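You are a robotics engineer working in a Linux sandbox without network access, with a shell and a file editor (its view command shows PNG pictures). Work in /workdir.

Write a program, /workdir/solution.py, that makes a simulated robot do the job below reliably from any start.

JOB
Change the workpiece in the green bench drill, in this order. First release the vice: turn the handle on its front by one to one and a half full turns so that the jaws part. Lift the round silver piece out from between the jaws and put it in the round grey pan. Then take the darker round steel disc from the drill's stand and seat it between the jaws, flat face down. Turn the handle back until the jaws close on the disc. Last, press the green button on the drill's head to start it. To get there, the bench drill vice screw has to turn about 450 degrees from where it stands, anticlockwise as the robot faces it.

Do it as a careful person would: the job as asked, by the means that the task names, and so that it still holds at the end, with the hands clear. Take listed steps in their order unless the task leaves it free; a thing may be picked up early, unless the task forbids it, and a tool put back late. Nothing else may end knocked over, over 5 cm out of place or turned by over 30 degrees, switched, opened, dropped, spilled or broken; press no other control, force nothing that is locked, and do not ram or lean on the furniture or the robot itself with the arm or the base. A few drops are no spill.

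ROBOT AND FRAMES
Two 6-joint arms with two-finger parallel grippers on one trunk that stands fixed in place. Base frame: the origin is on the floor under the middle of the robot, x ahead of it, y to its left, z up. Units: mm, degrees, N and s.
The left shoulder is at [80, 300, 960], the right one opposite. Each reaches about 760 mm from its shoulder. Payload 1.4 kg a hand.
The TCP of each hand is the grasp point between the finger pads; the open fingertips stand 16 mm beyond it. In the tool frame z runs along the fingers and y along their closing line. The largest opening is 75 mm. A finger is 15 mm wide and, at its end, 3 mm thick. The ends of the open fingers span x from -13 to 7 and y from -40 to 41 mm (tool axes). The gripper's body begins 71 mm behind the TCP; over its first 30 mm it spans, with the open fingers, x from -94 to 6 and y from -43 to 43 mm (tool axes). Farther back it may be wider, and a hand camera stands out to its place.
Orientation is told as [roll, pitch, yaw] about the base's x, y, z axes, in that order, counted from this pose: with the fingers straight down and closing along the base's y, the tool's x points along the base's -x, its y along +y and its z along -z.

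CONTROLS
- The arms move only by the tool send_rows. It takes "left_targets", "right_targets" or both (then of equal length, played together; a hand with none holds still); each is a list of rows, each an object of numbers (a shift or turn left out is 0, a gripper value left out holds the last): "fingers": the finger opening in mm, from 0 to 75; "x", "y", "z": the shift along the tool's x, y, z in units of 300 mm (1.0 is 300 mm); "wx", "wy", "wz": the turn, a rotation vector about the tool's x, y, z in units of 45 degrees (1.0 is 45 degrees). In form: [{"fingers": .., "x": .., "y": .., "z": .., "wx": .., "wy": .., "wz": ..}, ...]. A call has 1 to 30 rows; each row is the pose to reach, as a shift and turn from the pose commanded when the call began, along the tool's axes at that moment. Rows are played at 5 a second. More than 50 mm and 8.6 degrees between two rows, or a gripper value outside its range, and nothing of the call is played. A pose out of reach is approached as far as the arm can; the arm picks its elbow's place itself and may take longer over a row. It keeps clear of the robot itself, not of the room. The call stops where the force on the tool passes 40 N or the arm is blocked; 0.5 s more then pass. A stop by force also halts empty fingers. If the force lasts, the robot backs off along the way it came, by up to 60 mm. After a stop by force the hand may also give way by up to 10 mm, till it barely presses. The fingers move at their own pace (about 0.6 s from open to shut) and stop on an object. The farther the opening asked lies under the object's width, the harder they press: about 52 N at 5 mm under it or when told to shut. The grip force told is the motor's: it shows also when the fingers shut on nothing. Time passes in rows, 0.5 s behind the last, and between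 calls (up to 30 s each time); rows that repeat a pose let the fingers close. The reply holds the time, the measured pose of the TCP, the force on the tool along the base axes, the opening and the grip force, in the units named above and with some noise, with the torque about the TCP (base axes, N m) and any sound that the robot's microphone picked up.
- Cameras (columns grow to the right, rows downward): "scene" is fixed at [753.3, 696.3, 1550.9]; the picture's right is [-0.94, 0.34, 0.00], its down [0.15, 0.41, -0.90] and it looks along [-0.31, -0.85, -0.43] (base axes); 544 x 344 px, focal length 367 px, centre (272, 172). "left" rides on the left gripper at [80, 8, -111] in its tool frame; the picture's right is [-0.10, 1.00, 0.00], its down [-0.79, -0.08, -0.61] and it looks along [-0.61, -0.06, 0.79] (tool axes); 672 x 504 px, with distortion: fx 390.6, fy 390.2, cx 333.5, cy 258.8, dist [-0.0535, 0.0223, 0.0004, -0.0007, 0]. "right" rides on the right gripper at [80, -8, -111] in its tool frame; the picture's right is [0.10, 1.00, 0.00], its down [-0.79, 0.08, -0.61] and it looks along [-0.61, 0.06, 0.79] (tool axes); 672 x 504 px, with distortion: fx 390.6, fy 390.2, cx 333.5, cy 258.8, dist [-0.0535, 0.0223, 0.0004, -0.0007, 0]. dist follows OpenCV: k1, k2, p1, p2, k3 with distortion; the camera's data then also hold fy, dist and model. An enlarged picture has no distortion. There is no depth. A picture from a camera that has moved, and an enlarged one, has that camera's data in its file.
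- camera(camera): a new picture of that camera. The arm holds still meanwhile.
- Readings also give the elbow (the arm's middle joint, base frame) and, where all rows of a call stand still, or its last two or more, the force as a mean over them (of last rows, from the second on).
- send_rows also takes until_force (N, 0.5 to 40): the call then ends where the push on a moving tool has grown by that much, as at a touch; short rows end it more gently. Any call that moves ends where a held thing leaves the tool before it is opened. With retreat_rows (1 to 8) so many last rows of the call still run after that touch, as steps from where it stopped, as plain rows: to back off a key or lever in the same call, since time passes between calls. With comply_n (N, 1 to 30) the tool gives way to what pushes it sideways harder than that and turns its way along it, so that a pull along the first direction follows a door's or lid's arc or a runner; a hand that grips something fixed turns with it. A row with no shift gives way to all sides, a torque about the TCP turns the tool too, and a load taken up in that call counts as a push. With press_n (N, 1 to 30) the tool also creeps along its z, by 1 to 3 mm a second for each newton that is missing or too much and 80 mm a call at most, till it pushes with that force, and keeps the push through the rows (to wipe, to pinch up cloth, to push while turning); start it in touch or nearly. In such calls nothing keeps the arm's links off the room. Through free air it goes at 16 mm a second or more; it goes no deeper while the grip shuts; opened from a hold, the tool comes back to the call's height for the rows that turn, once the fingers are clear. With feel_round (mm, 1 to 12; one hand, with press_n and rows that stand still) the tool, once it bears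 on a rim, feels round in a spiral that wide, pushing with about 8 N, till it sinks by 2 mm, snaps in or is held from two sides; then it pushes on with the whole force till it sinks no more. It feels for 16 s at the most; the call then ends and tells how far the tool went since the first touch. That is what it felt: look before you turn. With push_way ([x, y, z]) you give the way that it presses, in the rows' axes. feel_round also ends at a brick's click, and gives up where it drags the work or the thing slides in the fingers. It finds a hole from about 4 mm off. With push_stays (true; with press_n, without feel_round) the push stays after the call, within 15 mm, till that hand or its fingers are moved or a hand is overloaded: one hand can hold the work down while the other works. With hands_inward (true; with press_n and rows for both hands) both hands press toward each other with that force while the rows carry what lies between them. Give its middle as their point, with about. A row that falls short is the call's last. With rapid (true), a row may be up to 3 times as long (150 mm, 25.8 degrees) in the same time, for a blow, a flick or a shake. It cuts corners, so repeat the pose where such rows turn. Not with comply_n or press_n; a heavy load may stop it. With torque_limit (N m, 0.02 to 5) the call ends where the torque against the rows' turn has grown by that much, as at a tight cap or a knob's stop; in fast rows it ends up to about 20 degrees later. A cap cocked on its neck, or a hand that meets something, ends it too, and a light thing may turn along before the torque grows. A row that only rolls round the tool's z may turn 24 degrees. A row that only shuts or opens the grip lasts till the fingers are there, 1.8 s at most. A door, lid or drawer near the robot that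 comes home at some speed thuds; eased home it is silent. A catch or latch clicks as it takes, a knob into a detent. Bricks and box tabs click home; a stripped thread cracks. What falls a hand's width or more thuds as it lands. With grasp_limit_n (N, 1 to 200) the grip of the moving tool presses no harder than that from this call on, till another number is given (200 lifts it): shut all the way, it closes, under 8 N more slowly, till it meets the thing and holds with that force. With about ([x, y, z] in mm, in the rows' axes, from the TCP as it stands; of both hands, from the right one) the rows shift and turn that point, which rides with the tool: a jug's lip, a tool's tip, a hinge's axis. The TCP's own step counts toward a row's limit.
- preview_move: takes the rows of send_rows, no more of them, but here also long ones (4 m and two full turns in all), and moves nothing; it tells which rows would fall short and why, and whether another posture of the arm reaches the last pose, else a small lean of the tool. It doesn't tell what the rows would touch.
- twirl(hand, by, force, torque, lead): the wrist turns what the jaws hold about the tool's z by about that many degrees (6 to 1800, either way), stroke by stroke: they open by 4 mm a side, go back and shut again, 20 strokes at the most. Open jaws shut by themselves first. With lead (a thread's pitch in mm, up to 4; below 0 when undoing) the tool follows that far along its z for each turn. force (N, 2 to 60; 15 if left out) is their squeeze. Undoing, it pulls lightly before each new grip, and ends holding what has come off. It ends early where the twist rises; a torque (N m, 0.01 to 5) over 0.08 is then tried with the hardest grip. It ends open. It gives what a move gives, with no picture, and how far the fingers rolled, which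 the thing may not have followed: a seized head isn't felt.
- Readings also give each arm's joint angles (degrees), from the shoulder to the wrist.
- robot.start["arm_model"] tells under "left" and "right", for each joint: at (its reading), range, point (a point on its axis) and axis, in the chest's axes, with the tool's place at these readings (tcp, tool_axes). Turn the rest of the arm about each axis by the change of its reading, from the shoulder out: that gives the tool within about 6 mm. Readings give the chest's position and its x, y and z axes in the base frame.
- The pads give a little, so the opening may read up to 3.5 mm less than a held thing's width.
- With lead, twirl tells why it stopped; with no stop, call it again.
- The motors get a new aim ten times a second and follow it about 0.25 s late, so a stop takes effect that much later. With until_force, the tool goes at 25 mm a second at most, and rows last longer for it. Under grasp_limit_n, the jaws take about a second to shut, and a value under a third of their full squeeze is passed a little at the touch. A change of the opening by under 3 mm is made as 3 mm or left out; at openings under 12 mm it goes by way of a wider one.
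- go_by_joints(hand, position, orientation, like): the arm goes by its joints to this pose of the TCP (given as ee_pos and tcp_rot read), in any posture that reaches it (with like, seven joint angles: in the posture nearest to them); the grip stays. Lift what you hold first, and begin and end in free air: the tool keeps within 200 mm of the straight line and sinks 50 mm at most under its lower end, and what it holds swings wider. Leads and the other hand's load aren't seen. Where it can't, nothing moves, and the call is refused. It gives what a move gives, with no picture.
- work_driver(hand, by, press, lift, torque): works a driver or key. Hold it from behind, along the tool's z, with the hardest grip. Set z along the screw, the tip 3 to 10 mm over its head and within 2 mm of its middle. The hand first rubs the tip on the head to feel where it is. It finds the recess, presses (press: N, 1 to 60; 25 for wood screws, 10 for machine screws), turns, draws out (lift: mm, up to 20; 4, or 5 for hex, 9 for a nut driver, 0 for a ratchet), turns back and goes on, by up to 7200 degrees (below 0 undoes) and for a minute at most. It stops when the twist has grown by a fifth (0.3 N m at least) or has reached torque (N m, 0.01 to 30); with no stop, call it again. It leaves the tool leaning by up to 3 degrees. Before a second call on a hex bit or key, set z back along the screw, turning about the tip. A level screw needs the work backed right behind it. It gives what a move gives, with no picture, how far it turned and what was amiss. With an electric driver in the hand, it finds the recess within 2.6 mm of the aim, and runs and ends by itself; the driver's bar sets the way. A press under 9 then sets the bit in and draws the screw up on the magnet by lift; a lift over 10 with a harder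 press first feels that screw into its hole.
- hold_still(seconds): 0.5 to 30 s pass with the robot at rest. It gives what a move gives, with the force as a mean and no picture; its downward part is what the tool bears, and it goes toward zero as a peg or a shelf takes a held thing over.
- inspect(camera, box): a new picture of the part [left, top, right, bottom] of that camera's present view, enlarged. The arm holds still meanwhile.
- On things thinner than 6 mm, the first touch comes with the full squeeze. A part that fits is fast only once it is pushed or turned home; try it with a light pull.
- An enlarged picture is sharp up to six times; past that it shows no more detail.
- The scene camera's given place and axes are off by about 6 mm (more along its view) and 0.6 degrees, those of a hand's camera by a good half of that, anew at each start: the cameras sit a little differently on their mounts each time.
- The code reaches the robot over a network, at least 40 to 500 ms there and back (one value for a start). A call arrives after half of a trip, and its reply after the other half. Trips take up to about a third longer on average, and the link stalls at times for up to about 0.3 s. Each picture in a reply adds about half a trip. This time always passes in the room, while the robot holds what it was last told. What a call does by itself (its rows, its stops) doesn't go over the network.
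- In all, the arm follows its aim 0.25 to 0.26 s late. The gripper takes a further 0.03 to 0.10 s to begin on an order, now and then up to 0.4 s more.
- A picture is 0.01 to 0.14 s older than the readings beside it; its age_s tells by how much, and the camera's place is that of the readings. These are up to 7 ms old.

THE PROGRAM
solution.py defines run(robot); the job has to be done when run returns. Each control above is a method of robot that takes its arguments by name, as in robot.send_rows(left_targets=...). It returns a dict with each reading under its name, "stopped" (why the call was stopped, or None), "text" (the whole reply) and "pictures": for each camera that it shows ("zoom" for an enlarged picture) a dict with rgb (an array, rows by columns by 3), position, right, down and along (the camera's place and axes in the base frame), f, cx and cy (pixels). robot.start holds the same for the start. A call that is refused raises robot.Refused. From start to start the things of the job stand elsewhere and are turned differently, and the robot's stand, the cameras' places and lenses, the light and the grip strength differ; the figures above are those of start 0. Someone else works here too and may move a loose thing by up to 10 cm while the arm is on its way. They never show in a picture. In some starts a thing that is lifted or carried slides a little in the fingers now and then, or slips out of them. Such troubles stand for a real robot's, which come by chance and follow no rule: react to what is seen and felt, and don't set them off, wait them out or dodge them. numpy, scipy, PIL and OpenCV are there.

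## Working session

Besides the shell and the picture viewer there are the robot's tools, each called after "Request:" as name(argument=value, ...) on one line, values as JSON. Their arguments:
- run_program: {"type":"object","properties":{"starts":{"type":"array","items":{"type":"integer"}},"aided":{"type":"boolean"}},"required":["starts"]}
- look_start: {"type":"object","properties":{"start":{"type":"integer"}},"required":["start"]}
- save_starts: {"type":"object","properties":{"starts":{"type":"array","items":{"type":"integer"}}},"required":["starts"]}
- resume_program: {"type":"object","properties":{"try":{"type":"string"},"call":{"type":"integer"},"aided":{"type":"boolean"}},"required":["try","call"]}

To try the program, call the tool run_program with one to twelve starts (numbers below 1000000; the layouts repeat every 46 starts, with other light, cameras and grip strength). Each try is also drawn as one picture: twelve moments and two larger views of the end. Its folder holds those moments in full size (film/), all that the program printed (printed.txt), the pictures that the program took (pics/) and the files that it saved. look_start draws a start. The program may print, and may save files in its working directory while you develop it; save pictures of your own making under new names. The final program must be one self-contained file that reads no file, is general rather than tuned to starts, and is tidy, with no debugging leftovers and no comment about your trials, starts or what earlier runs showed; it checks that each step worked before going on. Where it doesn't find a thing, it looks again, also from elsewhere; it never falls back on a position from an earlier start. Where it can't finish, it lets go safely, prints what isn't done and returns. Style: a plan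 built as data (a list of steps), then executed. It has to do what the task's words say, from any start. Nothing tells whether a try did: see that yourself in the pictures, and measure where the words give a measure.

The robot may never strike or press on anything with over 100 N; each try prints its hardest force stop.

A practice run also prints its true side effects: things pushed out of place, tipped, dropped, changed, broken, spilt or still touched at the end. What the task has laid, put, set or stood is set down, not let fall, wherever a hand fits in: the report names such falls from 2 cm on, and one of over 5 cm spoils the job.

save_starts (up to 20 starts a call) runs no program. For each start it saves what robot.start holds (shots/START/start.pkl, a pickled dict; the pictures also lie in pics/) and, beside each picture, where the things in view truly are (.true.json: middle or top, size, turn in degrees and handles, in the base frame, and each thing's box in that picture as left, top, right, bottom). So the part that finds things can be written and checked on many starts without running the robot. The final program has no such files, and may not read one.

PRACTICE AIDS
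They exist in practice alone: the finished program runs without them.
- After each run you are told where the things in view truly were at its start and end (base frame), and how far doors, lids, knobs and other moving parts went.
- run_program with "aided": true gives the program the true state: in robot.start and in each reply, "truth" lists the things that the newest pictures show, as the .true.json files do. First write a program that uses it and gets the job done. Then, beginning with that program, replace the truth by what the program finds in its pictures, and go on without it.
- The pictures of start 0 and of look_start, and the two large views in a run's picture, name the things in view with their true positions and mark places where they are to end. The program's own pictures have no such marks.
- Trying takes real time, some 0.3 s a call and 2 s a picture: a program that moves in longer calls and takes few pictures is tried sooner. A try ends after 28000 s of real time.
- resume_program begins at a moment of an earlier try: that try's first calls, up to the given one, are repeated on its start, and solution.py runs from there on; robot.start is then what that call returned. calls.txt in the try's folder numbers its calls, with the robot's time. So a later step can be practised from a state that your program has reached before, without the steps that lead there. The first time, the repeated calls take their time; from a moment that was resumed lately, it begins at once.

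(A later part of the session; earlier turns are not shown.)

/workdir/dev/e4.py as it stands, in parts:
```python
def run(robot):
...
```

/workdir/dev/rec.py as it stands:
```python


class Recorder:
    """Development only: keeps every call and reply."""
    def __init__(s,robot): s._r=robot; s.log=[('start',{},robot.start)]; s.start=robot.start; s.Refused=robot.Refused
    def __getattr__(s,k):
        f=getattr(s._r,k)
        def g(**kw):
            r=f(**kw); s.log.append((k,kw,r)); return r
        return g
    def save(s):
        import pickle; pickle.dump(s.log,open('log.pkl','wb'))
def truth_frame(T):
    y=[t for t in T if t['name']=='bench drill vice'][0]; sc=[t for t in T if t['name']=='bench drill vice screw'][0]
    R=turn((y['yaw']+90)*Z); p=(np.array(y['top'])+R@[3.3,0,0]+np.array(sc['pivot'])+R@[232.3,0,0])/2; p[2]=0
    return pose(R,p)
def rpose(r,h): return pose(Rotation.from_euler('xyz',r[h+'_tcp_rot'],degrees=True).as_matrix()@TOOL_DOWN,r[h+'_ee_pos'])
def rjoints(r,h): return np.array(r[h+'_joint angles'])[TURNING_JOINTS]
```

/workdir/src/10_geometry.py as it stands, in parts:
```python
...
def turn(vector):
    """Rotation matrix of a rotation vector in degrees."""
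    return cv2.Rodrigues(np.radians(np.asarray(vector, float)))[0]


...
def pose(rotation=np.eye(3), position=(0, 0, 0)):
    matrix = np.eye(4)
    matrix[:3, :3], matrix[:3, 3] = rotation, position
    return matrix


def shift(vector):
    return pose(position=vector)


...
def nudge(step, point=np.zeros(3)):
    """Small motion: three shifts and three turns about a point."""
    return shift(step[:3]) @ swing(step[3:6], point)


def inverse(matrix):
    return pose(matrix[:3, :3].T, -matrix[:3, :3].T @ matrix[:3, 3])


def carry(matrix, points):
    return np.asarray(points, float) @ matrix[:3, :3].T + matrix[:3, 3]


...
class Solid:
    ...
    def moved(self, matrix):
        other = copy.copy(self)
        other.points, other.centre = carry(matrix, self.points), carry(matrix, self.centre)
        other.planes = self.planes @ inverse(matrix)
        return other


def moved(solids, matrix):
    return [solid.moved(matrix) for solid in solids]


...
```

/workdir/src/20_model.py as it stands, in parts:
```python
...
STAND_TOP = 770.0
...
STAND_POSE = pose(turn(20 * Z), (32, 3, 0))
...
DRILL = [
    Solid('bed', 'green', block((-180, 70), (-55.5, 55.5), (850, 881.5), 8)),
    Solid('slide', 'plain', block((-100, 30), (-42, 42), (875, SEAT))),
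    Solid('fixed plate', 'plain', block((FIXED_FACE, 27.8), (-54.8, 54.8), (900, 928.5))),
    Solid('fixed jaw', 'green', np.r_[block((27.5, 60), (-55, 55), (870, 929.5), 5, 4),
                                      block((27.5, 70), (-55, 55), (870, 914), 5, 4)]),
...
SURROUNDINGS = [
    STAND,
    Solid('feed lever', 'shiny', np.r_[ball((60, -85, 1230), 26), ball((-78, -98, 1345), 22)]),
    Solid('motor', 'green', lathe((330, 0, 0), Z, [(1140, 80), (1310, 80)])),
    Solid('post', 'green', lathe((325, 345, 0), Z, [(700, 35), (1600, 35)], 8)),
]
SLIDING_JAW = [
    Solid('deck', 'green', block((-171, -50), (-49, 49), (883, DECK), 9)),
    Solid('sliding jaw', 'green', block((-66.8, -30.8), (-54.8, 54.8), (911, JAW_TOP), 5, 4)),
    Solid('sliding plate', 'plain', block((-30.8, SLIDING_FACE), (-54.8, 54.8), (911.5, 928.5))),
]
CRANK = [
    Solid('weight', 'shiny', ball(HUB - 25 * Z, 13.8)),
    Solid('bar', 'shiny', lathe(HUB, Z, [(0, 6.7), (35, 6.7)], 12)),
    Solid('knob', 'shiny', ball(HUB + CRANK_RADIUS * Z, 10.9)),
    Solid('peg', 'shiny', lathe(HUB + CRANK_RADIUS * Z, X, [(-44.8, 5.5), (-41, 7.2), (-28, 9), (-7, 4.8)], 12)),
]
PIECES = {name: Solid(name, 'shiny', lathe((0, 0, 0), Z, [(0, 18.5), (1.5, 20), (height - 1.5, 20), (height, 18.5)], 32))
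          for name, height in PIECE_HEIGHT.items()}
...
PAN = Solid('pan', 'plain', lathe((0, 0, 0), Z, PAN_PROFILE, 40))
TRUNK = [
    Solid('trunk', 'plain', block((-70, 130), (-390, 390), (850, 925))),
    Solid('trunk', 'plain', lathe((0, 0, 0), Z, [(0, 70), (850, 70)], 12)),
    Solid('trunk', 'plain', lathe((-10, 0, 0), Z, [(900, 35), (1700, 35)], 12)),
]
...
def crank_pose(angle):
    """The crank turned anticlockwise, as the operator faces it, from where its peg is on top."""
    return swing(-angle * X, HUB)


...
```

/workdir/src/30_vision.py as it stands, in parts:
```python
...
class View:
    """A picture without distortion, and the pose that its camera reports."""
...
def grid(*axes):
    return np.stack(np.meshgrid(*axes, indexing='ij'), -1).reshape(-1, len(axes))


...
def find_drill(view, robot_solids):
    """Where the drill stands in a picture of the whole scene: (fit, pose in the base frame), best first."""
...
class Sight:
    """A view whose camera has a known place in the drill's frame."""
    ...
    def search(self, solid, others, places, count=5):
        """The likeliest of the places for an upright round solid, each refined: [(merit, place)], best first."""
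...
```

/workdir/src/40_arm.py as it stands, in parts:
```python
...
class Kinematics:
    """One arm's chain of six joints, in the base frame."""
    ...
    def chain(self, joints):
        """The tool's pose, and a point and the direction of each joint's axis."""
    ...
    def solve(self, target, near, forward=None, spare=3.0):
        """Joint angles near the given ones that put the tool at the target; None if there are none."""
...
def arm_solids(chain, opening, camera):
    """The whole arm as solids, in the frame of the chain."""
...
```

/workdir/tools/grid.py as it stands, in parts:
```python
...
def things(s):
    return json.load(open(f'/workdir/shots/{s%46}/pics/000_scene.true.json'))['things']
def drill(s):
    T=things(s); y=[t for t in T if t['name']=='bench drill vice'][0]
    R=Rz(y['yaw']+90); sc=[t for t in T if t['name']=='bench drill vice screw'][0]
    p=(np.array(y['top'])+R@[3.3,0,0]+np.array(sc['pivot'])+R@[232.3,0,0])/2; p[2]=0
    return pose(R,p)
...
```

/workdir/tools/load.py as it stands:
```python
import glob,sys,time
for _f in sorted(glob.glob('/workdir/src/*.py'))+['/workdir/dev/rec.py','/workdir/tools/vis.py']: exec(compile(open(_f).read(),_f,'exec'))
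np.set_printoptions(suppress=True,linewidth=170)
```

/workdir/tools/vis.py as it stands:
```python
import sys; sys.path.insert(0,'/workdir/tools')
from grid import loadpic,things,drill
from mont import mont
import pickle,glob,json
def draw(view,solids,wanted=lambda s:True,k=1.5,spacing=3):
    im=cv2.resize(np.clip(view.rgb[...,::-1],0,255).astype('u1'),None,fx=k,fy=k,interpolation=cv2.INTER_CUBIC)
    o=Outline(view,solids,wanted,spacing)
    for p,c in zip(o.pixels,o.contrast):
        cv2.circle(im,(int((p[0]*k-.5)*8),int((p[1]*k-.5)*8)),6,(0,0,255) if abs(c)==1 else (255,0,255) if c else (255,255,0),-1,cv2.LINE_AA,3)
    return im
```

View /workdir/start0/pics/000_scene.png

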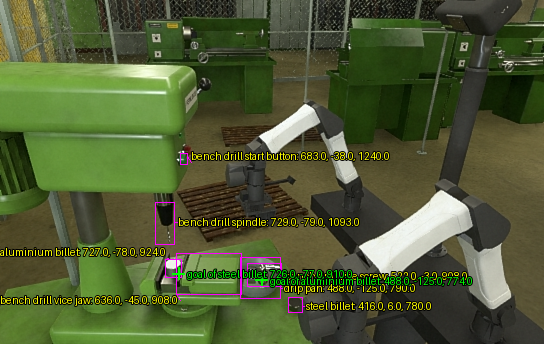

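```bash
cd /workdir; cat tools/feas.py tools/tab.py dev/t_scene.py; python tools/tab.py | head -60; python -c "
import json
d=json.load(open('shots/0/pics/000_scene.true.json'))
for t in d['things']: print(t)
import pickle
s=pickle.load(open('shots/0/start.pkl','rb'))
print(s['arm_model']['right'])
"
```

```text
import sys; sys.path.insert(0,'/workdir/tools')
from grid import *
BOX=np.array([ # u0,u1,v0,v1,z0,z1
 [-181,69,-52,52,850,882],[-175,-55,-45,45,882,927],[-72,-28.5,-53,53,909,929.5],[19.5,68,-53,53,882,929.5],[-60,20,-41,41,880,910],
 [-130,250,-105,105,770,830],[-47,255,-56,56,1170,1320],[-62,420,-72,72,1305,1420]],float)
CAP=[((0,0,1002),(0,0,1070),2.5),((0,0,1072),(0,0,1110),15),((0,0,1110),(0,0,1180),22),((160,0,800),(160,0,1200),50),((-35,0,840),(-35,0,841),0),((-195,0,906),(-232,0,906),22),((60,-80,1230),(-75,-85,1350),16)]
def sdf(P):
    c=(BOX[:,0::2]+BOX[:,1::2])/2; h=(BOX[:,1::2]-BOX[:,0::2])/2
    q=np.abs(P[:,None]-c)-h; d=(np.linalg.norm(np.maximum(q,0),axis=2)+np.minimum(q.max(2),0)).min(1)
    for a,b,r in CAP:
        a=np.array(a,float);b=np.array(b,float); t=np.clip((P-a)@(b-a)/((b-a)@(b-a)),0,1)
        d=np.minimum(d,np.linalg.norm(P-a-t[:,None]*(b-a),axis=1)-r)
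    return np.minimum(d,P[:,2]-770)
PROF=np.array([(6.5,16),(-5.5,16),(-30,-12),(-47,-31),(-57,-40),(-77,-49),(-94,-51),(-94,-61),(6.5,-68),(6.5,16)],float)
def fingers(w):
    pts=np.concatenate([np.linspace(a,b,int(np.linalg.norm(b-a)/3)+2) for a,b in zip(PROF,PROF[1:])])
    th=np.interp(-pts[:,1],[-16,10,32,52],[3,8,15,25]); out=[]
    for s in(1,-1):
        for t in(0,.5,1): out.append(np.c_[pts[:,0],s*(w/2+t*th),pts[:,1]])
    return np.concatenate(out)
def body(side):
    g=np.mgrid[-94:7:6.7,-43:44:6.1,-83:-60:22].reshape(3,-1).T; o=[np.c_[g,np.zeros(len(g))]]
    o.append(np.array([[-44,0,z,30] for z in range(-100,-200,-15)]+[[-84,0,-98,18]]))
    o.append(np.array([[x,8*side*x/80,-111,6] for x in range(-10,75,8)]+[[80,8*side,-111,15]]))
    return np.concatenate(o)
def armpts(k,q):
    F,P,A=k.chain(q); el=P[2]; w=P[3]
    c=F[:3,3]+F[:3,:3]@[-44,0,-167]; m=unit(P[4]-c)
    return np.array([[*(el+(w-el)*t),38] for t in np.linspace(0,1,8)]+[[*(c+m*d),36] for d in(45,70)])
if __name__=='__main__':
    st=pickle.load(open('shots/0/start.pkl','rb')); K={h:Kin(st,h) for h in('left','right')}
    seen={}
    for s in range(46):
        D=drill(s); seen.setdefault(tuple((D[:2,3]/10).round()),(s,D))
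    for s,D in seen.values():
        yaw=np.degrees(np.arctan2(D[1,0],D[0,0])); print('start',s,D[:2,3].round(),round(yaw))
        for h,side in(('left',1),('right',-1)):
            k=K[h]; B=body(side); row=[]
            for psi in range(-110,111,10):
                ok=[]
                for th in range(45,96,5):
                    R=tool(psi,th); corner=np.array([-2,0,931.])+6*Rz(psi)[:,0]
                    p=corner-R@[6.5,0,16]
                    if th>90: p[2]+=0
                    cb=(sdf(B[:,:3]@R.T+p)-B[:,3]).min(); cf=sdf(fingers(60)@R.T+p).min()
                    if cb<8 or cf<0: continue
                    q,e=k.ik(D@pose(R,p),[0,50,60,0,90,0])
                    if e>1 or q[2]<12: continue
                    A=armpts(k,q); ca=(sdf((A[:,:3]-D[:3,3])@D[:3,:3])-A[:,3]).min()
                    if ca>8: ok.append(th)
                if ok: row.append(f'{psi}:{ok[0]}-{ok[-1]}')
            if row: print('   ',h,' '.join(row))
import json,pickle,numpy as np,os
for s in sorted(int(x) for x in os.listdir('shots')):
    d=pickle.load(open(f'shots/{s}/start.pkl','rb'))
    T=json.load(open(f'shots/{s}/pics/000_scene.true.json'))['things']
    g=lambda n,k:[t for t in T if t['name']==n and k in t]
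    def f(n,k):
        r=g(n,k); return r[0][k] if r else None
    sc=d['pictures']['scene']
    I=lambda v:None if v is None else [int(x) for x in v]
    print(s,'cam',I(sc['position']),int(sc['f']),'piv',I(f('bench drill vice screw','pivot')),'h',I(f('bench drill vice screw','handles')[0]) if f('bench drill vice screw','handles') else None,f('bench drill vice screw','now'),'vy',[t['yaw'] for t in T if t['name']=='bench drill vice'],'al',I(f('aluminium billet','centre')),I(f('aluminium billet','size')),'st',I(f('steel billet','centre')),I(f('steel billet','size')),'pan',I(f('drip pan','centre')),I([t['size'] for t in T if t['name']=='drip pan' and 'centre' in t][0]) if g('drip pan','centre') else None,'btn',I(f('bench drill start button','centre')), set(t['name'] for t in T)-{'bench drill vice screw','aluminium billet','drip pan','steel billet','bench drill vice','bench drill start button','bench drill vice jaw','bench drill spindle'} or '')
exec(open('tools/load.py').read())
for s in [int(a) for a in sys.argv[1:]]:
    st=pickle.load(open(f'shots/{s}/start.pkl','rb')); v=View(st['pictures']['scene']); t=time.time()
    rob=TRUNK+sum([arm_solids(Kinematics(st,h).chain(rjoints(st,h)),75,(80,0,-111)) for h in('left','right')],[])
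    f=find_drill(v,rob); E=inverse(drill(s))@f[0][1]; t=time.time()-t
    other=[(round((a.support-.15)*a.count)) for a,b in f if np.linalg.norm((inverse(f[0][1])@b)[:3,3])>15][:1]
    print(s,E[:2,3].round(),round(turn_vector(E[:3,:3])[2],1),round(f[0][0].support,2),round((f[0][0].support-.15)*f[0][0].count),other,round(t),end=' | ')
0 cam [753, 696, 1550] 366 piv [511, 1, 906] h [489, 22, 941] 450.0 vy [-110.0] al [727, -78, 924] [40, 40, 29] st [416, 6, 780] [40, 40, 20] pan [488, -125, 790] [140, 136, 40] btn [683, -38, 1240] 
1 cam [931, -489, 1606] 305 piv [502, 8, 906] h [472, 8, 941] 450.0 vy [-65.0] al [718, 90, 924] [40, 40, 29] st [352, 37, 780] [40, 40, 20] pan [542, -67, 790] [140, 136, 40] btn [651, 102, 1240] 
2 cam [790, 518, 1714] 397 piv [461, 1, 906] h [439, 22, 941] 450.0 vy [-110.0] al [677, -78, 924] [40, 40, 29] st [399, 78, 780] [40, 40, 20] pan [406, -127, 790] [140, 136, 40] btn [633, -38, 1240] 
3 cam [779, 505, 1735] 359 piv [511, 1, 906] h [489, 22, 941] 450.0 vy [-110.0] al [727, -78, 924] [40, 40, 29] st [555, 134, 780] [40, 40, 20] pan [488, -84, 790] [140, 136, 40] btn [683, -38, 1240] 
4 cam [943, 703, 1947] 472 piv [461, 1, 906] h [439, 22, 941] 450.0 vy [-110.0] al [677, -78, 924] [40, 40, 29] st [478, 90, 780] [40, 40, 20] pan [445, -68, 790] [140, 136, 40] btn [633, -38, 1240] 
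5 cam [515, 553, 1752] 418 piv [461, 51, 906] h [439, 72, 941] 450.0 vy [-110.0] al [677, -28, 924] [40, 40, 29] st [463, 70, 780] [40, 40, 20] pan [472, -69, 790] [140, 136, 40] btn [633, 12, 1240] 
6 cam [535, 497, 1813] 415 piv [511, 1, 906] h [489, 22, 941] 450.0 vy [-110.0] al [727, -78, 924] [40, 40, 29] st [441, 124, 780] [40, 40, 20] pan [510, -75, 790] [140, 136, 40] btn [683, -38, 1240] 
7 cam [623, 725, 2089] 472 piv [561, -49, 906] h [539, -28, 941] 450.0 vy [-110.0] al [777, -128, 924] [40, 40, 29] st [635, 76, 780] [40, 40, 20] pan [505, -117, 790] [140, 136, 40] btn [733, -88, 1240] 
8 cam [698, -1221, 2169] 472 piv [502, -62, 906] h [472, -63, 941] 450.0 vy [-65.0] al [711, 35, 924] [40, 40, 29] st [499, -13, 780] [40, 40, 20] pan [551, -142, 790] [140, 136, 40] btn [651, 32, 1240] 
9 cam [175, 476, 1846] 337 piv [502, -62, 906] h [472, -63, 941] 450.0 vy [-65.0] al [711, 35, 924] [40, 40, 29] st [496, 18, 780] [40, 40, 20] pan [516, -173, 790] [140, 136, 40] btn [651, 32, 1240] 
10 cam [812, -630, 1594] 301 piv [502, -62, 906] h [472, -63, 941] 450.0 vy [-65.0] al [711, 35, 924] [40, 40, 29] st [397, -73, 780] [40, 40, 20] pan [508, -143, 790] [140, 136, 40] btn [651, 32, 1240] 
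11 cam [396, 625, 1767] 450 piv [502, -62, 906] h [472, -63, 941] 450.0 vy [-65.0] al [711, 35, 924] [40, 40, 29] st [505, -30, 780] [40, 40, 20] pan [563, -182, 790] [140, 136, 40] btn [651, 32, 1240] 
12 cam [99, 489, 1801] 330 piv [502, -62, 906] h [472, -63, 941] 450.0 vy [-65.0] al [711, 35, 924] [40, 40, 29] st [393, -47, 780] [40, 40, 20] pan [513, -176, 790] [140, 136, 40] btn [651, 32, 1240] 
13 cam [887, 532, 1635] 336 piv [511, 51, 906] h [489, 72, 941] 450.0 vy [-110.0] al [727, -28, 924] [40, 40, 29] st [487, 160, 780] [40, 40, 20] pan [446, -24, 790] [140, 136, 40] btn [683, 12, 1240] 
14 cam [805, -585, 1652] 305 piv [502, 8, 906] h [472, 8, 941] 450.0 vy [-65.0] al [701, 127, 924] [40, 40, 29] st [404, -33, 780] [40, 40, 20] pan [535, -120, 790] [140, 136, 40] btn [651, 102, 1240] 
15 cam [603, 523, 1779] 400 piv [511, 51, 906] h [489, 72, 941] 450.0 vy [-110.0] al [727, -28, 924] [40, 40, 29] st [492, 156, 780] [40, 40, 20] pan [453, -68, 790] [140, 136, 40] btn [683, 12, 1240] 
16 cam [659, 474, 1826] 454 piv [561, 1, 906] h [539, 22, 941] 450.0 vy [-110.0] al [777, -78, 924] [40, 40, 29] st [486, 96, 780] [40, 40, 20] pan [490, -99, 790] [140, 136, 40] btn [733, -38, 1240] 
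17 cam [716, -520, 1871] 368 piv [599, -89, 906] h [578, -111, 941] 450.0 vy [-20.0] al [678, 127, 924] [40, 40, 29] st [547, -23, 780] [40, 40, 20] pan [695, -160, 790] [140, 136, 40] btn [638, 83, 1240] {'bench drill quill'}
18 cam [627, 488, 1781] 433 piv [461, 1, 906] h [439, 22, 941] 450.0 vy [-110.0] al [677, -78, 924] [40, 40, 29] st [384, 75, 780] [40, 40, 20] pan [427, -76, 790] [140, 136, 40] btn [633, -38, 1240] 
19 cam [694, 626, 1707] 402 piv [561, 51, 906] h [539, 72, 941] 450.0 vy [-110.0] al [777, -28, 924] [40, 40, 29] st [458, 82, 780] [40, 40, 20] pan [574, -21, 790] [140, 136, 40] btn [733, 12, 1240] 
20 cam [72, 540, 1745] 320 piv [502, -62, 906] h [472, -63, 941] 450.0 vy [-65.0] al [711, 35, 924] [40, 40, 29] st [530, 38, 780] [40, 40, 20] pan [523, -166, 790] [140, 136, 40] btn [651, 32, 1240] 
21 cam [531, 502, 1847] 462 piv [461, -49, 906] h [439, -28, 941] 450.0 vy [-110.0] al [677, -128, 924] [40, 40, 29] st [374, 43, 780] [40, 40, 20] pan [386, -169, 790] [140, 136, 40] btn [633, -88, 1240] 
22 cam [808, 627, 1605] 333 piv [511, 1, 906] h [489, 22, 941] 450.0 vy [-110.0] al [727, -78, 924] [40, 40, 29] st [464, 122, 780] [40, 40, 20] pan [514, -82, 790] [140, 136, 40] btn [683, -38, 1240] 
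23 cam [238, 766, 2081] 472 piv [502, -62, 906] h [472, -63, 941] 450.0 vy [-65.0] al [711, 35, 924] [40, 40, 29] st [464, -18, 780] [40, 40, 20] pan [559, -161, 790] [140, 136, 40] btn [651, 32, 1240] 
24 cam [766, 635, 1567] 308 piv [461, 1, 906] h [439, 22, 941] 450.0 vy [-110.0] al [677, -78, 924] [40, 40, 29] st [501, 120, 780] [40, 40, 20] pan [389, -85, 790] [140, 136, 40] btn [633, -38, 1240] 
25 cam [773, 1014, 1732] 472 piv [561, 1, 906] h [539, 22, 941] 450.0 vy [-110.0] al [777, -78, 924] [40, 40, 29] st [486, 83, 780] [40, 40, 20] pan [506, -107, 790] [140, 136, 40] btn [733, -38, 1240] 
26 cam [786, 665, 1620] 347 piv [561, 1, 906] h [539, 22, 941] 450.0 vy [-110.0] al [777, -78, 924] [40, 40, 29] st [471, 112, 780] [40, 40, 20] pan [514, -129, 790] [140, 136, 40] btn [733, -38, 1240] 
27 cam [244, -441, 1807] 364 piv [511, 51, 906] h [489, 72, 941] 450.0 vy [-110.0] al [735, -11, 924] [40, 40, 29] st [451, 172, 780] [40, 40, 20] pan [442, -41, 790] [140, 136, 40] btn [683, 12, 1240] 
28 cam [425, 639, 1686] 381 piv [511, -49, 906] h [489, -28, 941] 450.0 vy [-110.0] al [727, -128, 924] [40, 40, 29] st [546, 9, 780] [40, 40, 20] pan [422, -114, 790] [140, 136, 40] btn [683, -88, 1240] 
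29 cam [480, 690, 1686] 411 piv [502, -62, 906] h [472, -63, 941] 450.0 vy [-65.0] al [711, 35, 924] [40, 40, 29] st [445, -112, 780] [40, 40, 20] pan [582, -159, 790] [140, 136, 40] btn [651, 32, 1240] 
30 cam [595, -738, 1608] 313 piv [549, -39, 906] h [528, -61, 941] 450.0 vy [-20.0] al [628, 177, 924] [40, 40, 29] st [496, 42, 780] [40, 40, 20] pan [620, -111, 790] [140, 136, 40] btn [588, 133, 1240] {'bench drill quill'}
31 cam [472, -552, 1812] 384 piv [499, 11, 906] h [478, -11, 941] 450.0 vy [-20.0] al [578, 227, 924] [40, 40, 29] st [442, 97, 780] [40, 40, 20] pan [608, -45, 790] [140, 136, 40] btn [538, 183, 1240] {'bench drill stop button', 'bench drill quill'}
32 cam [542, 550, 1793] 413 piv [511, -49, 906] h [489, -28, 941] 450.0 vy [-110.0] al [727, -128, 924] [40, 40, 29] st [410, 55, 780] [40, 40, 20] pan [448, -136, 790] [140, 136, 40] btn [683, -88, 1240] 
33 cam [1027, -940, 1728] 420 piv [502, -62, 906] h [472, -63, 941] 450.0 vy [-65.0] al [711, 35, 924] [40, 40, 29] st [517, -35, 780] [40, 40, 20] pan [564, -177, 790] [140, 136, 40] btn None 
34 cam [1058, 403, 1619] 349 piv [511, 1, 906] h [489, 22, 941] 450.0 vy [-110.0] al [727, -78, 924] [40, 40, 29] st [392, 10, 780] [40, 40, 20] pan [520, -65, 790] [140, 136, 40] btn [683, -38, 1240] 
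35 cam [720, 608, 1665] 343 piv [511, 51, 906] h [489, 72, 941] 450.0 vy [-110.0] al [727, -28, 924] [40, 40, 29] st [472, 148, 780] [40, 40, 20] pan [465, -18, 790] [140, 136, 40] btn [683, 12, 1240] 
36 cam [648, 669, 2108] 472 piv [511, 1, 906] h [489, 22, 941] 450.0 vy [-110.0] al [727, -78, 924] [40, 40, 29] st [464, 105, 780] [40, 40, 20] pan [467, -96, 790] [140, 136, 40] btn [683, -38, 1240] 
37 cam [192, -430, 1791] 296 piv [511, 51, 906] h [489, 72, 941] 450.0 vy [-110.0] al [727, -28, 924] [40, 40, 29] st [507, 158, 780] [40, 40, 20] pan [484, -66, 790] [140, 136, 40] btn [683, 12, 1240] 
38 cam [777, 664, 1568] 352 piv [511, 1, 906] h [489, 22, 941] 450.0 vy [-110.0] al [727, -78, 924] [40, 40, 29] st [454, 44, 780] [40, 40, 20] pan [470, -94, 790] [140, 136, 40] btn [683, -38, 1240] 
39 cam [96, 440, 1747] 373 piv [574, -7, 906] h [574, 23, 941] 450.0 vy [-155.0] al [671, -216, 924] [40, 40, 29] st [615, 129, 780] [40, 40, 20] pan [527, -80, 790] [140, 136, 40] btn [668, -156, 1240] {'bench drill stop button', 'bench drill quill', 'bench drill feed lever'}
40 cam [983, 482, 1674] 383 piv [561, 1, 906] h [539, 22, 941] 450.0 vy [-110.0] al [777, -78, 924] [40, 40, 29] st [501, 11, 780] [40, 40, 20] pan [496, -119, 790] [140, 136, 40] btn [733, -38, 1240] 
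41 cam [673, 579, 1711] 365 piv [511, 1, 906] h [489, 22, 941] 450.0 vy [-110.0] al [727, -78, 924] [40, 40, 29] st [457, 106, 780] [40, 40, 20] pan [452, -66, 790] [140, 136, 40] btn [683, -38, 1240] 
42 cam [611, 759, 2057] 472 piv [461, -49, 906] h [439, -28, 941] 450.0 vy [-110.0] al [677, -128, 924] [40, 40, 29] st [510, 41, 780] [40, 40, 20] pan [441, -150, 790] [140, 136, 40] btn [633, -88, 1240] 
43 cam [1127, 1242, 1907] 472 piv [511, 1, 906] h [489, 22, 941] 450.0 vy [-110.0] al [727, -78, 924] [40, 40, 29] st [441, 16, 780] [40, 40, 20] pan [526, -103, 790] [140, 136, 40] btn None 
44 cam [590, 722, 2077] 472 piv [511, 1, 906] h [489, 22, 941] 450.0 vy [-110.0] al [727, -78, 924] [40, 40, 29] st [425, 59, 780] [40, 40, 20] pan [481, -69, 790] [140, 136, 40] btn [683, -38, 1240] 
45 cam [727, 510, 1793] 472 piv [561, 1, 906] h [539, 22, 941] 450.0 vy [-110.0] al [777, -78, 924] [40, 40, 29] st [451, 33, 780] [40, 40, 20] pan [514, -121, 790] [140, 136, 40] btn [733, -38, 1240] 
46 cam [742, 514, 1765] 462 piv [511, 1, 906] h [489, 22, 941] 450.0 vy [-110.0] al [727, -78, 924] [40, 40, 29] st [416, 6, 780] [40, 40, 20] pan [488, -125, 790] [140, 136, 40] btn [683, -38, 1240] 
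47 cam [778, -560, 1652] 312 piv [502, 8, 906] h [472, 8, 941] 450.0 vy [-65.0] al [718, 90, 924] [40, 40, 29] st [352, 37, 780] [40, 40, 20] pan [542, -67, 790] [140, 136, 40] btn [651, 102, 1240] 
48 cam [586, 545, 1775] 438 piv [461, 1, 906] h [439, 22, 941] 450.0 vy [-110.0] al [677, -78, 924] [40, 40, 29] st [399, 78, 780] [40, 40, 20] pan [406, -127, 790] [140, 136, 40] btn [633, -38, 1240] 
49 cam [526, 614, 1710] 346 piv [511, 1, 906] h [489, 22, 941] 450.0 vy [-110.0] al [727, -78, 924] [40, 40, 29] st [555, 134, 780] [40, 40, 20] pan [488, -84, 790] [140, 136, 40] btn [683, -38, 1240] 
92 cam [847, 500, 1726] 414 piv [511, 1, 906] h [489, 22, 941] 450.0 vy [-110.0] al [727, -78, 924] [40, 40, 29] st [416, 6, 780] [40, 40, 20] pan [488, -125, 790] [140, 136, 40] btn [683, -38, 1240] 
93 cam [-234, 608, 1981] 472 piv [502, 8, 906] h [472, 8, 941] 450.0 vy [-65.0] al [718, 90, 924] [40, 40, 29] st [352, 37, 780] [40, 40, 20] pan [542, -67, 790] [140, 136, 40] btn [651, 102, 1240] 
{'name': 'bench drill vice screw', 'centre': [522.0, -3.0, 908.0], 'handles': [[489.0, 22.0, 941.0]], 'moves': 'turns', 'axis': [0.94, -0.34, 0.0], 'pivot': [511.0, 1.0, 906.0], 'now': 450.0, 'shut_open': [-2700.0, 4095.0], 'box': [247, 263, 281, 286]}
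{'name': 'aluminium billet', 'centre': [727.0, -78.0, 924.0], 'size': [40.0, 40.0, 29.0], 'yaw': -180.0, 'tilt': 0, 'foot_top_z': [910.0, 939.0], 'box': [165, 259, 181, 277]}
{'name': 'drip pan', 'top': [488.0, -125.0, 774.0], 'size': [93.0, 93.0], 'yaw': -108.0}
{'name': 'steel billet', 'centre': [416.0, 6.0, 780.0], 'size': [40.0, 40.0, 20.0], 'yaw': -53.0, 'tilt': 0, 'foot_top_z': [770.0, 790.0], 'box': [288, 297, 302, 312]}
{'name': 'bench drill vice', 'top': [726.0, -77.0, 910.0], 'size': [82.0, 48.0], 'yaw': -110.0}
{'name': 'bench drill start button', 'centre': [683.0, -38.0, 1240.0], 'handles': [[677.0, -36.0, 1240.0]], 'moves': 'slides', 'axis': [0.94, -0.34, 0.0], 'now': -0.0, 'shut_open': [0.0, 4.0], 'box': [180, 153, 187, 164]}
{'name': 'drip pan', 'centre': [488.0, -125.0, 790.0], 'size': [140.0, 136.0, 40.0], 'yaw': -108.0, 'tilt': 0, 'foot_top_z': [770.0, 810.0], 'box': [240, 257, 280, 298]}
{'name': 'bench drill vice jaw', 'centre': [636.0, -45.0, 908.0], 'moves': 'slides', 'axis': [0.94, -0.34, 0.0], 'now': 5.0, 'shut_open': [-30.0, 46.0], 'box': [176, 253, 241, 294]}
{'name': 'bench drill spindle', 'centre': [729.0, -79.0, 1093.0], 'moves': 'turns', 'axis': [0.0, 0.0, -1.0], 'pivot': [729.0, -79.0, 1070.0], 'now': 0.0, 'shut_open': [0.0, 360.0], 'box': [155, 202, 174, 244]}
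{'at': [0.26, 26.81, 0.0, 93.4, 59.85, 90.09, -0.29], 'range': [[-148.0, 173.0], [-88.0, 118.0], [0.0, 0.0], [2.0, 175.0], [-88.0, 88.0], [2.0, 178.0], [-118.0, 118.0]], 'point': [[60.0, -300.0, -40.9], [80.0, -299.9, 0.0], [80.0, -299.9, 0.0], [199.1, -299.3, 235.6], [441.0, -298.2, 164.2], [480.4, -298.1, 90.2], [440.9, -298.3, 54.9]], 'axis': [[0.0, 0.0, 1.0], [-0.0046, 1.0, 0.0], [0.0, 0.0, 0.0], [-0.0046, 1.0, 0.0], [-0.0046, 1.0, 0.0], [-1.0, -0.0046, 0.001], [-0.001, -0.0015, -1.0]], 'slides': [False, False, False, False, False, False, False], 'tcp': [396.7, -298.9, -76.1], 'tool_axes': [[-1.0, -0.0097, 0.0011], [-0.0097, 1.0, -0.0015], [-0.001, -0.0015, -1.0]]}
```

```bash
cd /workdir; cat > dev/fric.py <<'EOF'
exec(open('tools/load.py').read())
for run in('009_start0','009_start8'):
    log=pickle.load(open(f'runs/{run}/log.pkl','rb')); st=log[0][2]
    for h in('right','left'):
        k=Kinematics(st,h); cmd=rpose(st,h); out=[]
        for name,kw,r in log:
            if name!='send_rows' or h+'_targets' not in kw: continue
            P=[cmd@pose(turn(45*np.array([w['wx'],w['wy'],w['wz']])),300*np.array([w['x'],w['y'],w['z']])) for w in kw[h+'_targets']]
            q=rjoints(r,h); off=inverse(rpose(r,h))@k.chain(q)[0]
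            qc=k.solve(P[-1]@off,q,spare=0); qp=k.solve((P[-3] if len(P)>2 else cmd)@off,q,spare=0); cmd=P[-1]
            if qc is None or qp is None: continue
            out.append(np.r_[qc-qp,q-qc,r[h+'_contact_force']])
        out=np.array(out); print(run,h)
        for j in range(6):
            d,e=out[:,j],out[:,6+j]; print('  j',j,'up',e[d>.5].mean().round(2),e[d>.5].std().round(2),'down',e[d<-.5].mean().round(2),e[d<-.5].std().round(2))
        if run.endswith('0') and h=='right': print(out.round(2)[:10])
EOF
python dev/fric.py
```

```text
009_start0 right
  j 0 up -0.14 0.1 down 0.17 0.14
  j 1 up -0.6 0.26 down 0.35 0.18
  j 2 up -0.27 0.27 down 0.56 0.32
  j 3 up -0.41 0.14 down 0.66 0.28
  j 4 up -0.25 0.15 down 0.49 0.2
  j 5 up -0.29 0.11 down 0.35 0.1
[[  7.98  -5.04   3.46  -7.43   3.31   3.26  -0.05   0.17  -0.24   0.74  -0.24  -0.24   2.     0.3   -0.4 ]
 [ -0.05   0.71  15.5  -29.92   3.77  -4.29   0.21  -0.21  -0.59   0.56  -0.03   0.51   2.7    1.5    0.6 ]
 [-10.88   2.64  -5.04   2.83 -15.19  -4.61   0.43  -0.33   0.39  -0.55   0.87   0.19  -5.2   -0.1   -2.1 ]
 [  6.61   0.84 -10.34  16.97  10.67   6.89  -0.1   -0.37   0.47  -0.27  -0.2   -0.26   1.4   -0.2   -0.5 ]
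 [ -4.28   0.21   2.86  -4.37  -9.48  -5.53   0.03  -0.46  -0.06   0.09   0.33   0.28   0.3    1.1   -0.8 ]
 [  4.72   2.     4.96 -12.05  14.15  -3.79  -0.15  -0.88  -0.18   0.9   -0.1    0.28  -0.1   -0.5    1.4 ]
 [ -2.66   0.67 -12.75  21.43  -9.73 -16.31   0.27  -0.48   0.46  -0.29   0.51   0.42  -2.9    0.3    1.9 ]
 [  3.49   0.06  -1.93   3.49   6.47  14.74  -0.31  -0.63   0.84  -0.59  -0.24  -0.24  -3.7   -7.6   -5.  ]
 [ -2.75   0.03   1.54  -3.23  -5.91  -9.5    0.18   0.1   -0.73   1.01   0.54   0.27   1.4    0.8   -0.1 ]
 [  2.13   0.73  -0.91  -0.09   9.49   2.5   -0.27  -0.74   0.86   0.03  -0.57  -0.2   -5.2   -1.6   -1.6 ]]
009_start0 left
  j 0 up -0.16 0.12 down 0.27 0.08
  j 1 up -0.54 0.2 down 0.71 0.19
  j 2 up -0.49 0.19 down 0.32 0.43
  j 3 up -0.2 0.25 down 0.72 0.15
  j 4 up -0.25 0.12 down 0.39 0.15
  j 5 up -0.09 0.11 down 0.35 0.17
009_start8 right
  j 0 up -0.18 0.09 down 0.18 0.07
  j 1 up -0.6 0.15 down 0.69 0.15
  j 2 up -0.35 0.27 down 0.69 0.34
  j 3 up -0.54 0.32 down 0.47 0.2
  j 4 up -0.43 0.23 down 0.37 0.11
  j 5 up -0.29 0.13 down 0.2 0.16
009_start8 left
  j 0 up -0.11 0.04 down 0.19 0.11
  j 1 up -0.51 0.14 down 0.57 0.12
  j 2 up -0.55 0.11 down 0.52 0.22
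  j 3 up -0.37 0.29 down 0.65 0.23
  j 4 up -0.31 0.11 down 0.5 0.18
  j 5 up -0.37 0.1 down 0.43 0.14
```

```bash
cd /workdir; sed -i 's/^PAN_PROFILE = .*/PAN_PROFILE = [(0, 64.5), (39.3, 70.2)]/' src/20_model.py; cat > dev/t_search.py <<'EOF'
exec(open('tools/load.py').read())
def true_place(s,name,D):
    t=[t for t in things(s) if t['name']==name and 'centre' in t][0]; p=carry(inverse(D),t['centre']); p[2]=t['foot_top_z'][0]; return p
cache={}
try: cache=pickle.load(open('v/drills.pkl','rb'))
except: pass
for s in [int(a) for a in sys.argv[1:]]:
    st=pickle.load(open(f'shots/{s}/start.pkl','rb')); v=View(st['pictures']['scene']); t=time.time()
    rob=TRUNK+sum([arm_solids(Kinematics(st,h).chain(rjoints(st,h)),75,(80,0,-111)) for h in('left','right')],[])
    if s not in cache:
        f,D=find_drill(v,rob)[0]; cache[s]=(f.values,D); pickle.dump(cache,open('v/drills.pkl','wb'))
    val,D=cache[s]; C=nudge(val)@inverse(v.pose)
    sight=Sight(v,C@D,moved(rob,C)); others=DRILL+SURROUNDINGS+SLIDING_JAW+moved(CRANK,crank_pose(20)); t=time.time()
    g=carry(STAND_POSE,grid(np.arange(-396,0,4),np.arange(-232,236,4),[STAND_TOP])); g=g[(g[:,0]<-125)|(abs(g[:,1])>135)]
    a=sight.search(PAN,others,g); p=true_place(s,'drip pan',drill(s))
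    b=sight.search(PIECES['steel disc'],others+([PAN.moved(shift(a[0][1]))] if a else []),g[np.linalg.norm(g-a[0][1],axis=1)>80] if a else g); q=true_place(s,'steel billet',drill(s))
    f=lambda a,p:[(round(m,2),round(np.linalg.norm(x-p))) for m,x in a[:3]]
    print(s,'pan',p[:2].round(),f(a,p),'disc',q[:2].round(),f(b,q),round(time.time()-t,1))
EOF
python dev/t_search.py $(seq 0 45)
```

```text
0 pan [-211. -126.] [(np.float64(0.5), 3), (np.float64(0.48), 1), (np.float64(0.47), 2)] disc [-323.  -28.] [(np.float64(0.48), 416), (np.float32(0.47), 3), (np.float32(0.43), 7)] 0.3
1 pan [-228.  -85.] [(np.float32(0.46), 1), (np.float32(0.45), 2), (np.float32(0.44), 3)] disc [-356.   89.] [(np.float32(0.68), 2), (np.float32(0.44), 12), (np.float32(0.11), 127)] 0.2
2 pan [-240. -139.] [(np.float32(0.54), 7), (np.float32(0.47), 3), (np.float32(0.44), 4)] disc [-317.   51.] [(np.float32(0.73), 3), (np.float32(0.6), 5), (np.float32(0.47), 5)] 0.3
3 pan [-225.  -88.] [(np.float32(0.74), 2), (np.float32(0.68), 5), (np.float32(0.63), 1)] disc [-236.  140.] [(np.float32(0.63), 2), (np.float32(0.46), 6), (np.float32(0.43), 9)] 0.3
4 pan [-224.  -70.] [(np.float64(0.58), 5), (np.float32(0.15), 20), (np.float32(0.1), 29)] disc [-247.   89.] [(np.float32(0.7), 3), (np.float32(0.54), 2), (np.float32(0.42), 4)] 0.3
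5 pan [-181. -109.] [(np.float32(0.63), 3), (np.float32(0.53), 6), (np.float32(0.17), 13)] disc [-237.   18.] [(np.float32(0.92), 3), (np.float32(0.85), 3), (np.float32(0.47), 6)] 0.3
6 pan [-207.  -72.] [(np.float32(0.63), 2), (np.float32(0.59), 2), (np.float32(0.33), 14)] disc [-340.   92.] [(np.float32(0.82), 0), (np.float32(0.75), 3), (np.float32(0.51), 6)] 0.3
7 pan [-262.  -83.] [(np.float32(0.65), 1), (np.float32(0.63), 3), (np.float32(0.62), 2)] disc [-205.  143.] [(np.float32(0.76), 2), (np.float32(0.7), 3), (np.float32(0.42), 14)] 0.3
8 pan [-221.  -93.] [(np.float32(0.56), 4), (np.float32(0.53), 3), (np.float32(0.53), 7)] disc [-214.   46.] [(np.float64(0.18), 22), (np.float64(0.06), 106)] 0.3
9 pan [-266. -106.] [(np.float32(0.5), 2), (np.float32(0.47), 4), (np.float32(0.44), 3)] disc [-204.   75.] [(np.float32(0.84), 3), (np.float32(0.32), 12)] 0.3
10 pan [-261.  -76.] [(np.float32(0.43), 2), (np.float32(0.41), 4), (np.float32(0.31), 15)] disc [-332.   35.] [(np.float32(0.79), 4), (np.float32(0.71), 4), (np.float32(0.32), 16)] 0.3
11 pan [-227. -134.] [(np.float32(0.7), 5), (np.float32(0.39), 12), (np.float32(0.16), 25)] disc [-216.   28.] [(np.float32(0.83), 3), (np.float64(0.61), 115), (np.float32(0.16), 12)] 0.3
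12 pan [-270. -108.] [(np.float32(0.59), 1), (np.float32(0.52), 4), (np.float32(0.49), 6)] disc [-324.   60.] [(np.float32(0.71), 1), (np.float32(0.45), 10), (np.float32(0.26), 11)] 0.3
13 pan [-268.  -93.] [(np.float32(0.42), 4), (np.float32(0.39), 7), (np.float32(0.38), 5)] disc [-292.   94.] [(np.float32(0.69), 3), (np.float32(0.45), 8), (np.float32(0.06), 14)] 0.3
14 pan [-256. -130.] [(np.float32(0.52), 3), (np.float32(0.5), 2), (np.float32(0.48), 4)] disc [-338.    4.] [(np.float32(0.9), 1), (np.float32(0.75), 7), (np.float32(0.37), 12)] 0.3
15 pan [-246. -132.] [(np.float32(0.63), 3), (np.float32(0.62), 2), (np.float32(0.59), 5)] disc [-286.   92.] [(np.float32(0.74), 2), (np.float32(0.71), 4)] 0.3
16 pan [-265. -118.] [(np.float32(0.63), 2), (np.float32(0.62), 2), (np.float32(0.61), 3)] disc [-335.   64.] [(np.float32(0.8), 1), (np.float32(0.67), 1), (np.float32(0.54), 8)] 0.3
17 pan [-266. -115.] [(np.float32(0.7), 4), (np.float32(0.7), 2), (np.float32(0.69), 3)] disc [-188.   71.] [(np.float32(0.81), 1), (np.float32(0.31), 12), (np.float64(0.11), 11)] 0.2
18 pan [-238.  -84.] [(np.float32(0.69), 4), (np.float32(0.67), 2), (np.float32(0.29), 18)] disc [-330.   43.] [(np.float32(0.79), 3), (np.float32(0.56), 4), (np.float32(0.21), 10)] 0.2
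19 pan [-195.  -63.] [(np.float64(0.65), 3), (np.float64(0.58), 2), (np.float32(0.21), 17)] disc [-340.   -6.] [(np.float32(0.83), 3), (np.float32(0.62), 0), (np.float32(0.37), 8)] 0.2
20 pan [-257. -103.] [(np.float32(0.62), 1), (np.float32(0.58), 4), (np.float32(0.57), 6)] disc [-164.   79.] [(np.float32(0.44), 96), (np.float32(0.32), 107), (np.float32(0.17), 45)] 0.3
21 pan [-262. -139.] [(np.float32(0.47), 4), (np.float32(0.44), 2), (np.float32(0.44), 3)] disc [-345.   57.] [(np.float32(0.72), 2), (np.float32(0.4), 9)] 0.2
22 pan [-201.  -77.] [(np.float64(0.66), 3), (np.float64(0.48), 8), (np.float32(0.12), 32)] disc [-318.   98.] [(np.float32(0.73), 3), (np.float32(0.64), 2), (np.float32(0.37), 8)] 0.3
23 pan [-222. -114.] [(np.float32(0.67), 3), (np.float32(0.62), 3), (np.float32(0.2), 17)] disc [-248.   56.] [(np.float32(0.81), 2), (np.float64(0.74), 89), (np.float32(0.41), 7)] 0.2
24 pan [-270. -106.] [(np.float32(0.51), 4), (np.float32(0.46), 4), (np.float32(0.45), 1)] disc [-235.  125.] [(np.float32(0.64), 4), (np.float32(0.33), 7), (np.float64(0.3), 86)] 0.3
25 pan [-247. -120.] [(np.float32(0.53), 3), (np.float32(0.5), 3), (np.float32(0.47), 7)] disc [-331.   51.] [(np.float32(0.73), 3), (np.float32(0.36), 5), (np.float64(0.28), 480)] 0.3
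26 pan [-232. -138.] [(np.float32(0.62), 4), (np.float32(0.57), 4), (np.float32(0.57), 7)] disc [-355.   73.] [(np.float32(0.57), 2), (np.float32(0.32), 11)] 0.2
27 pan [-266. -110.] [(np.float32(0.59), 2), (np.float32(0.58), 1), (np.float32(0.56), 2)] disc [-330.   93.] [(np.float32(0.78), 2), (np.float32(0.58), 11)] 0.2
28 pan [-294.  -92.] [(np.float32(0.44), 1), (np.float32(0.43), 2), (np.float32(0.42), 2)] disc [-219.   66.] [(np.float32(0.67), 1), (np.float32(0.33), 13)] 0.3
29 pan [-200. -121.] [(np.float64(0.59), 3), (np.float64(0.57), 3), (np.float64(0.17), 17)] disc [-305.  -21.] [(np.float32(0.58), 4), (np.float32(0.24), 10)] 0.3
30 pan [-276.  -91.] [(np.float32(0.7), 12), (np.float32(0.69), 11), (np.float32(0.67), 10)] disc [-174.   77.] [(np.float32(0.43), 14), (np.float32(0.36), 7), (np.float32(0.32), 73)] 0.2
31 pan [-247. -122.] [(np.float32(0.64), 4), (np.float32(0.62), 5), (np.float32(0.61), 5)] disc [-171.   83.] [(np.float32(0.54), 0), (np.float32(0.33), 10), (np.float32(0.22), 11)] 0.3
32 pan [-262. -103.] [(np.float32(0.52), 2), (np.float32(0.52), 0), (np.float32(0.23), 16)] disc [-363.   63.] [(np.float32(0.63), 2), (np.float32(0.57), 3), (np.float32(0.54), 4)] 0.2
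33 pan [-224. -130.] [(np.float32(0.57), 4), (np.float32(0.56), 5), (np.float32(0.55), 4)] disc [-207.   18.] [(np.float32(0.62), 2), (np.float32(0.18), 14), (np.float32(0.1), 15)] 0.2
34 pan [-201.  -59.] [] disc [-347.  -32.] [(np.float32(0.49), 3), (np.float32(0.43), 100)] 0.3
35 pan [-252.  -81.] [(np.float32(0.41), 3), (np.float32(0.4), 5), (np.float32(0.39), 2)] disc [-302.   78.] [(np.float64(0.52), 3), (np.float32(0.38), 5)] 0.3
36 pan [-240. -106.] [(np.float32(0.69), 3), (np.float32(0.65), 3), (np.float32(0.62), 6)] disc [-312.   82.] [(np.float64(0.66), 61), (np.float32(0.6), 3), (np.float32(0.57), 4)] 0.2
37 pan [-218. -119.] [(np.float32(0.65), 1), (np.float32(0.61), 4), (np.float32(0.61), 2)] disc [-273.   99.] [(np.float32(0.87), 3), (np.float32(0.53), 11)] 0.2
38 pan [-238. -103.] [(np.float32(0.66), 3), (np.float32(0.64), 4), (np.float32(0.62), 1)] disc [-300.   21.] [(np.float32(0.57), 2), (np.float32(0.32), 12), (np.float32(0.27), 13)] 0.2
39 pan [-186.  -73.] [(np.float32(0.56), 6), (np.float32(0.55), 7), (np.float32(0.55), 4)] disc [-338.   95.] [(np.float32(0.57), 7), (np.float32(0.34), 1), (np.float32(0.19), 74)] 0.3
40 pan [-252. -135.] [(np.float32(0.52), 4), (np.float32(0.37), 4), (np.float32(0.21), 26)] disc [-292.  -11.] [(np.float32(0.65), 4), (np.float32(0.46), 6), (np.float32(0.39), 9)] 0.3
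41 pan [-265.  -83.] [(np.float32(0.68), 3), (np.float32(0.65), 1), (np.float32(0.62), 6)] disc [-319.   80.] [(np.float32(0.76), 3), (np.float32(0.36), 11), (np.float32(0.33), 6)] 0.3
42 pan [-216. -102.] [(np.float32(0.63), 2), (np.float32(0.59), 3), (np.float32(0.59), 4)] disc [-217.  101.] [(np.float32(0.86), 2), (np.float32(0.81), 2), (np.float32(0.46), 13)] 0.3
43 pan [-182.  -93.] [(np.float64(0.35), 3), (np.float64(0.28), 6), (np.float64(0.25), 7)] disc [-303.  -10.] [(np.float32(0.61), 6), (np.float32(0.4), 376), (np.float32(0.29), 4)] 0.3
44 pan [-236.  -76.] [(np.float32(0.61), 3), (np.float32(0.6), 4), (np.float32(0.31), 22)] disc [-333.   25.] [(np.float32(0.81), 3), (np.float32(0.45), 7), (np.float32(0.45), 11)] 0.3
45 pan [-235. -131.] [(np.float32(0.73), 3), (np.float32(0.71), 2), (np.float32(0.68), 1)] disc [-346.   -8.] [(np.float32(0.78), 2), (np.float32(0.59), 1), (np.float32(0.38), 8)] 0.3
```

```bash
cd /workdir; python dev/err2.py
python - <<'EOF'
import pickle
log=pickle.load(open('runs/009_start0/log.pkl','rb'))
print(log[1][2]['text']); print(log[-1][2]['text']); print(log[-1][2].keys())
EOF
```

```text
009_start0 right fk-vs-read [0.6 0.6 0.7]
   tool rms [1.8 2.5 2. ] [0.6375 0.7875 0.39  ] 
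   joints rms [1.1 1.4 1.3] [0.2975 0.2    0.2375] 
   joints+tool rms [1.  1.2 1.2] [0.26   0.1975 0.185 ] 
   base+tool rms [1.  1.4 2.3] [0.2625 0.3975 0.3275] 
   joints+tool+flex rms [0.9 1.1 1. ] [0.25   0.2075 0.1825] [ 0.82 -0.84  0.02 -1.81  1.45 -0.59 -0.73 -0.76 -1.26  0.33  0.16 -1.46 -0.    0.03  0.16  0.63 -0.39 -0.  ]
   all rms [0.7 0.9 0.7] [0.155 0.155 0.175] 
009_start0 left fk-vs-read [0.5 0.5 0.6]
   tool rms [2.2 2.3 2.1] [0.71   1.0825 0.3675] 
   joints rms [1.6 1.9 1.3] [0.24   0.1975 0.1825] 
   joints+tool rms [1.1 1.4 1.1] [0.155 0.18  0.185] 
   base+tool rms [1.7 1.6 2.4] [0.3475 0.4725 0.295 ] 
   joints+tool+flex rms [0.9 1.5 1. ] [0.125  0.175  0.1675] [ 0.09  0.3  -0.23  0.61  1.3   1.27 -1.17 -0.18  3.02 -0.01  0.21 -0.   -0.    0.01 -0.02  1.06  0.58  0.  ]
   all rms [0.6 1.1 0.5] [0.135  0.105  0.1825] 
009_start8 right fk-vs-read [0.3 0.8 0.6]
   tool rms [1.9 1.4 1.8] [0.23   0.205  0.2225] 
   joints rms [1.1 1.4 1.6] [0.2225 0.1825 0.215 ] 
   joints+tool rms [1.1 1.2 1.5] [0.2125 0.195  0.21  ] 
   base+tool rms [1.4 1.4 1.5] [0.235  0.205  0.2175] 
   joints+tool+flex rms [1.1 1.2 1.2] [0.225 0.215 0.215] [-0.02 -0.64 -0.62 -0.44 -0.41 -0.65  0.08  0.17 -0.57  0.05 -0.02 -0.79  0.    0.04  0.22  0.16 -0.29  0.  ]
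   all rms [1.  1.2 0.8] [0.18   0.1825 0.1825] 
009_start8 left fk-vs-read [0.6 0.6 0.9]
   tool rms [3.  4.3 4.9] [1.395 1.11  1.48 ] 
   joints rms [1.9 3.  2.6] [0.2775 0.3975 0.3575] 
   joints+tool rms [1.6 1.9 1.6] [0.2575 0.36   0.37  ] 
   base+tool rms [2.4 2.6 4. ] [0.7975 0.34   0.445 ] 
   joints+tool+flex rms [1.3 1.9 1.2] [0.2675 0.375  0.365 ] [-1.21  1.55 -1.07  3.6  -2.04 -1.13 -2.    2.21  7.8  -0.19  0.15  0.05 -0.   -0.04 -0.07  0.9   0.01 -0.  ]
   all rms [1.3 0.8 0.6] [0.21   0.2075 0.275 ] 
t: 2.3
left_ee_pos: [397.8, 297.5, 885.0]
left_tcp_rot: [-0.3, -0.2, -0.6]
left_contact_force: [0.2, 0.4, -0.8]
left_torque: [0.0, -0.02, 0.01]
left_gripper_width: 75.0
left_grip_force: 0.0
left_joint angles: [0.3, 26.7, 0.0, 93.3, 59.9, 89.7, -0.2]
left_elbow: [199.1, 298.8, 1195.9]
right_ee_pos: [398.6, -61.2, 987.5]
right_tcp_rot: [-0.4, -46.7, 17.8]
right_contact_force: [2.0, 0.3, -0.4]
right_torque: [0.07, 0.02, 0.05]
right_gripper_width: 75.0
right_grip_force: 0.0
right_joint angles: [40.1, 1.7, 0.0, 110.6, 23.4, 106.4, 15.7]
right_elbow: [80.9, -282.3, 1224.0]
right joints allow a turn about the tool's z of: [100.0, -140.0]
chest position: [0.0, -0.1, 959.9]
chest axes: [[1.0, 0.0, 0.0], [0.0, 1.0, 0.0], [0.0, 0.0, 1.0]]
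left hand would fall short: row 2 (row 2: joint 2 at its end (1 is at the shoulder); short by 685.0 mm and 0.0 degrees; no clear posture reaches the last pose from here)
dict_keys(['stopped', 'text', 'left hand would fall short', 'truth', 'pictures'])
```

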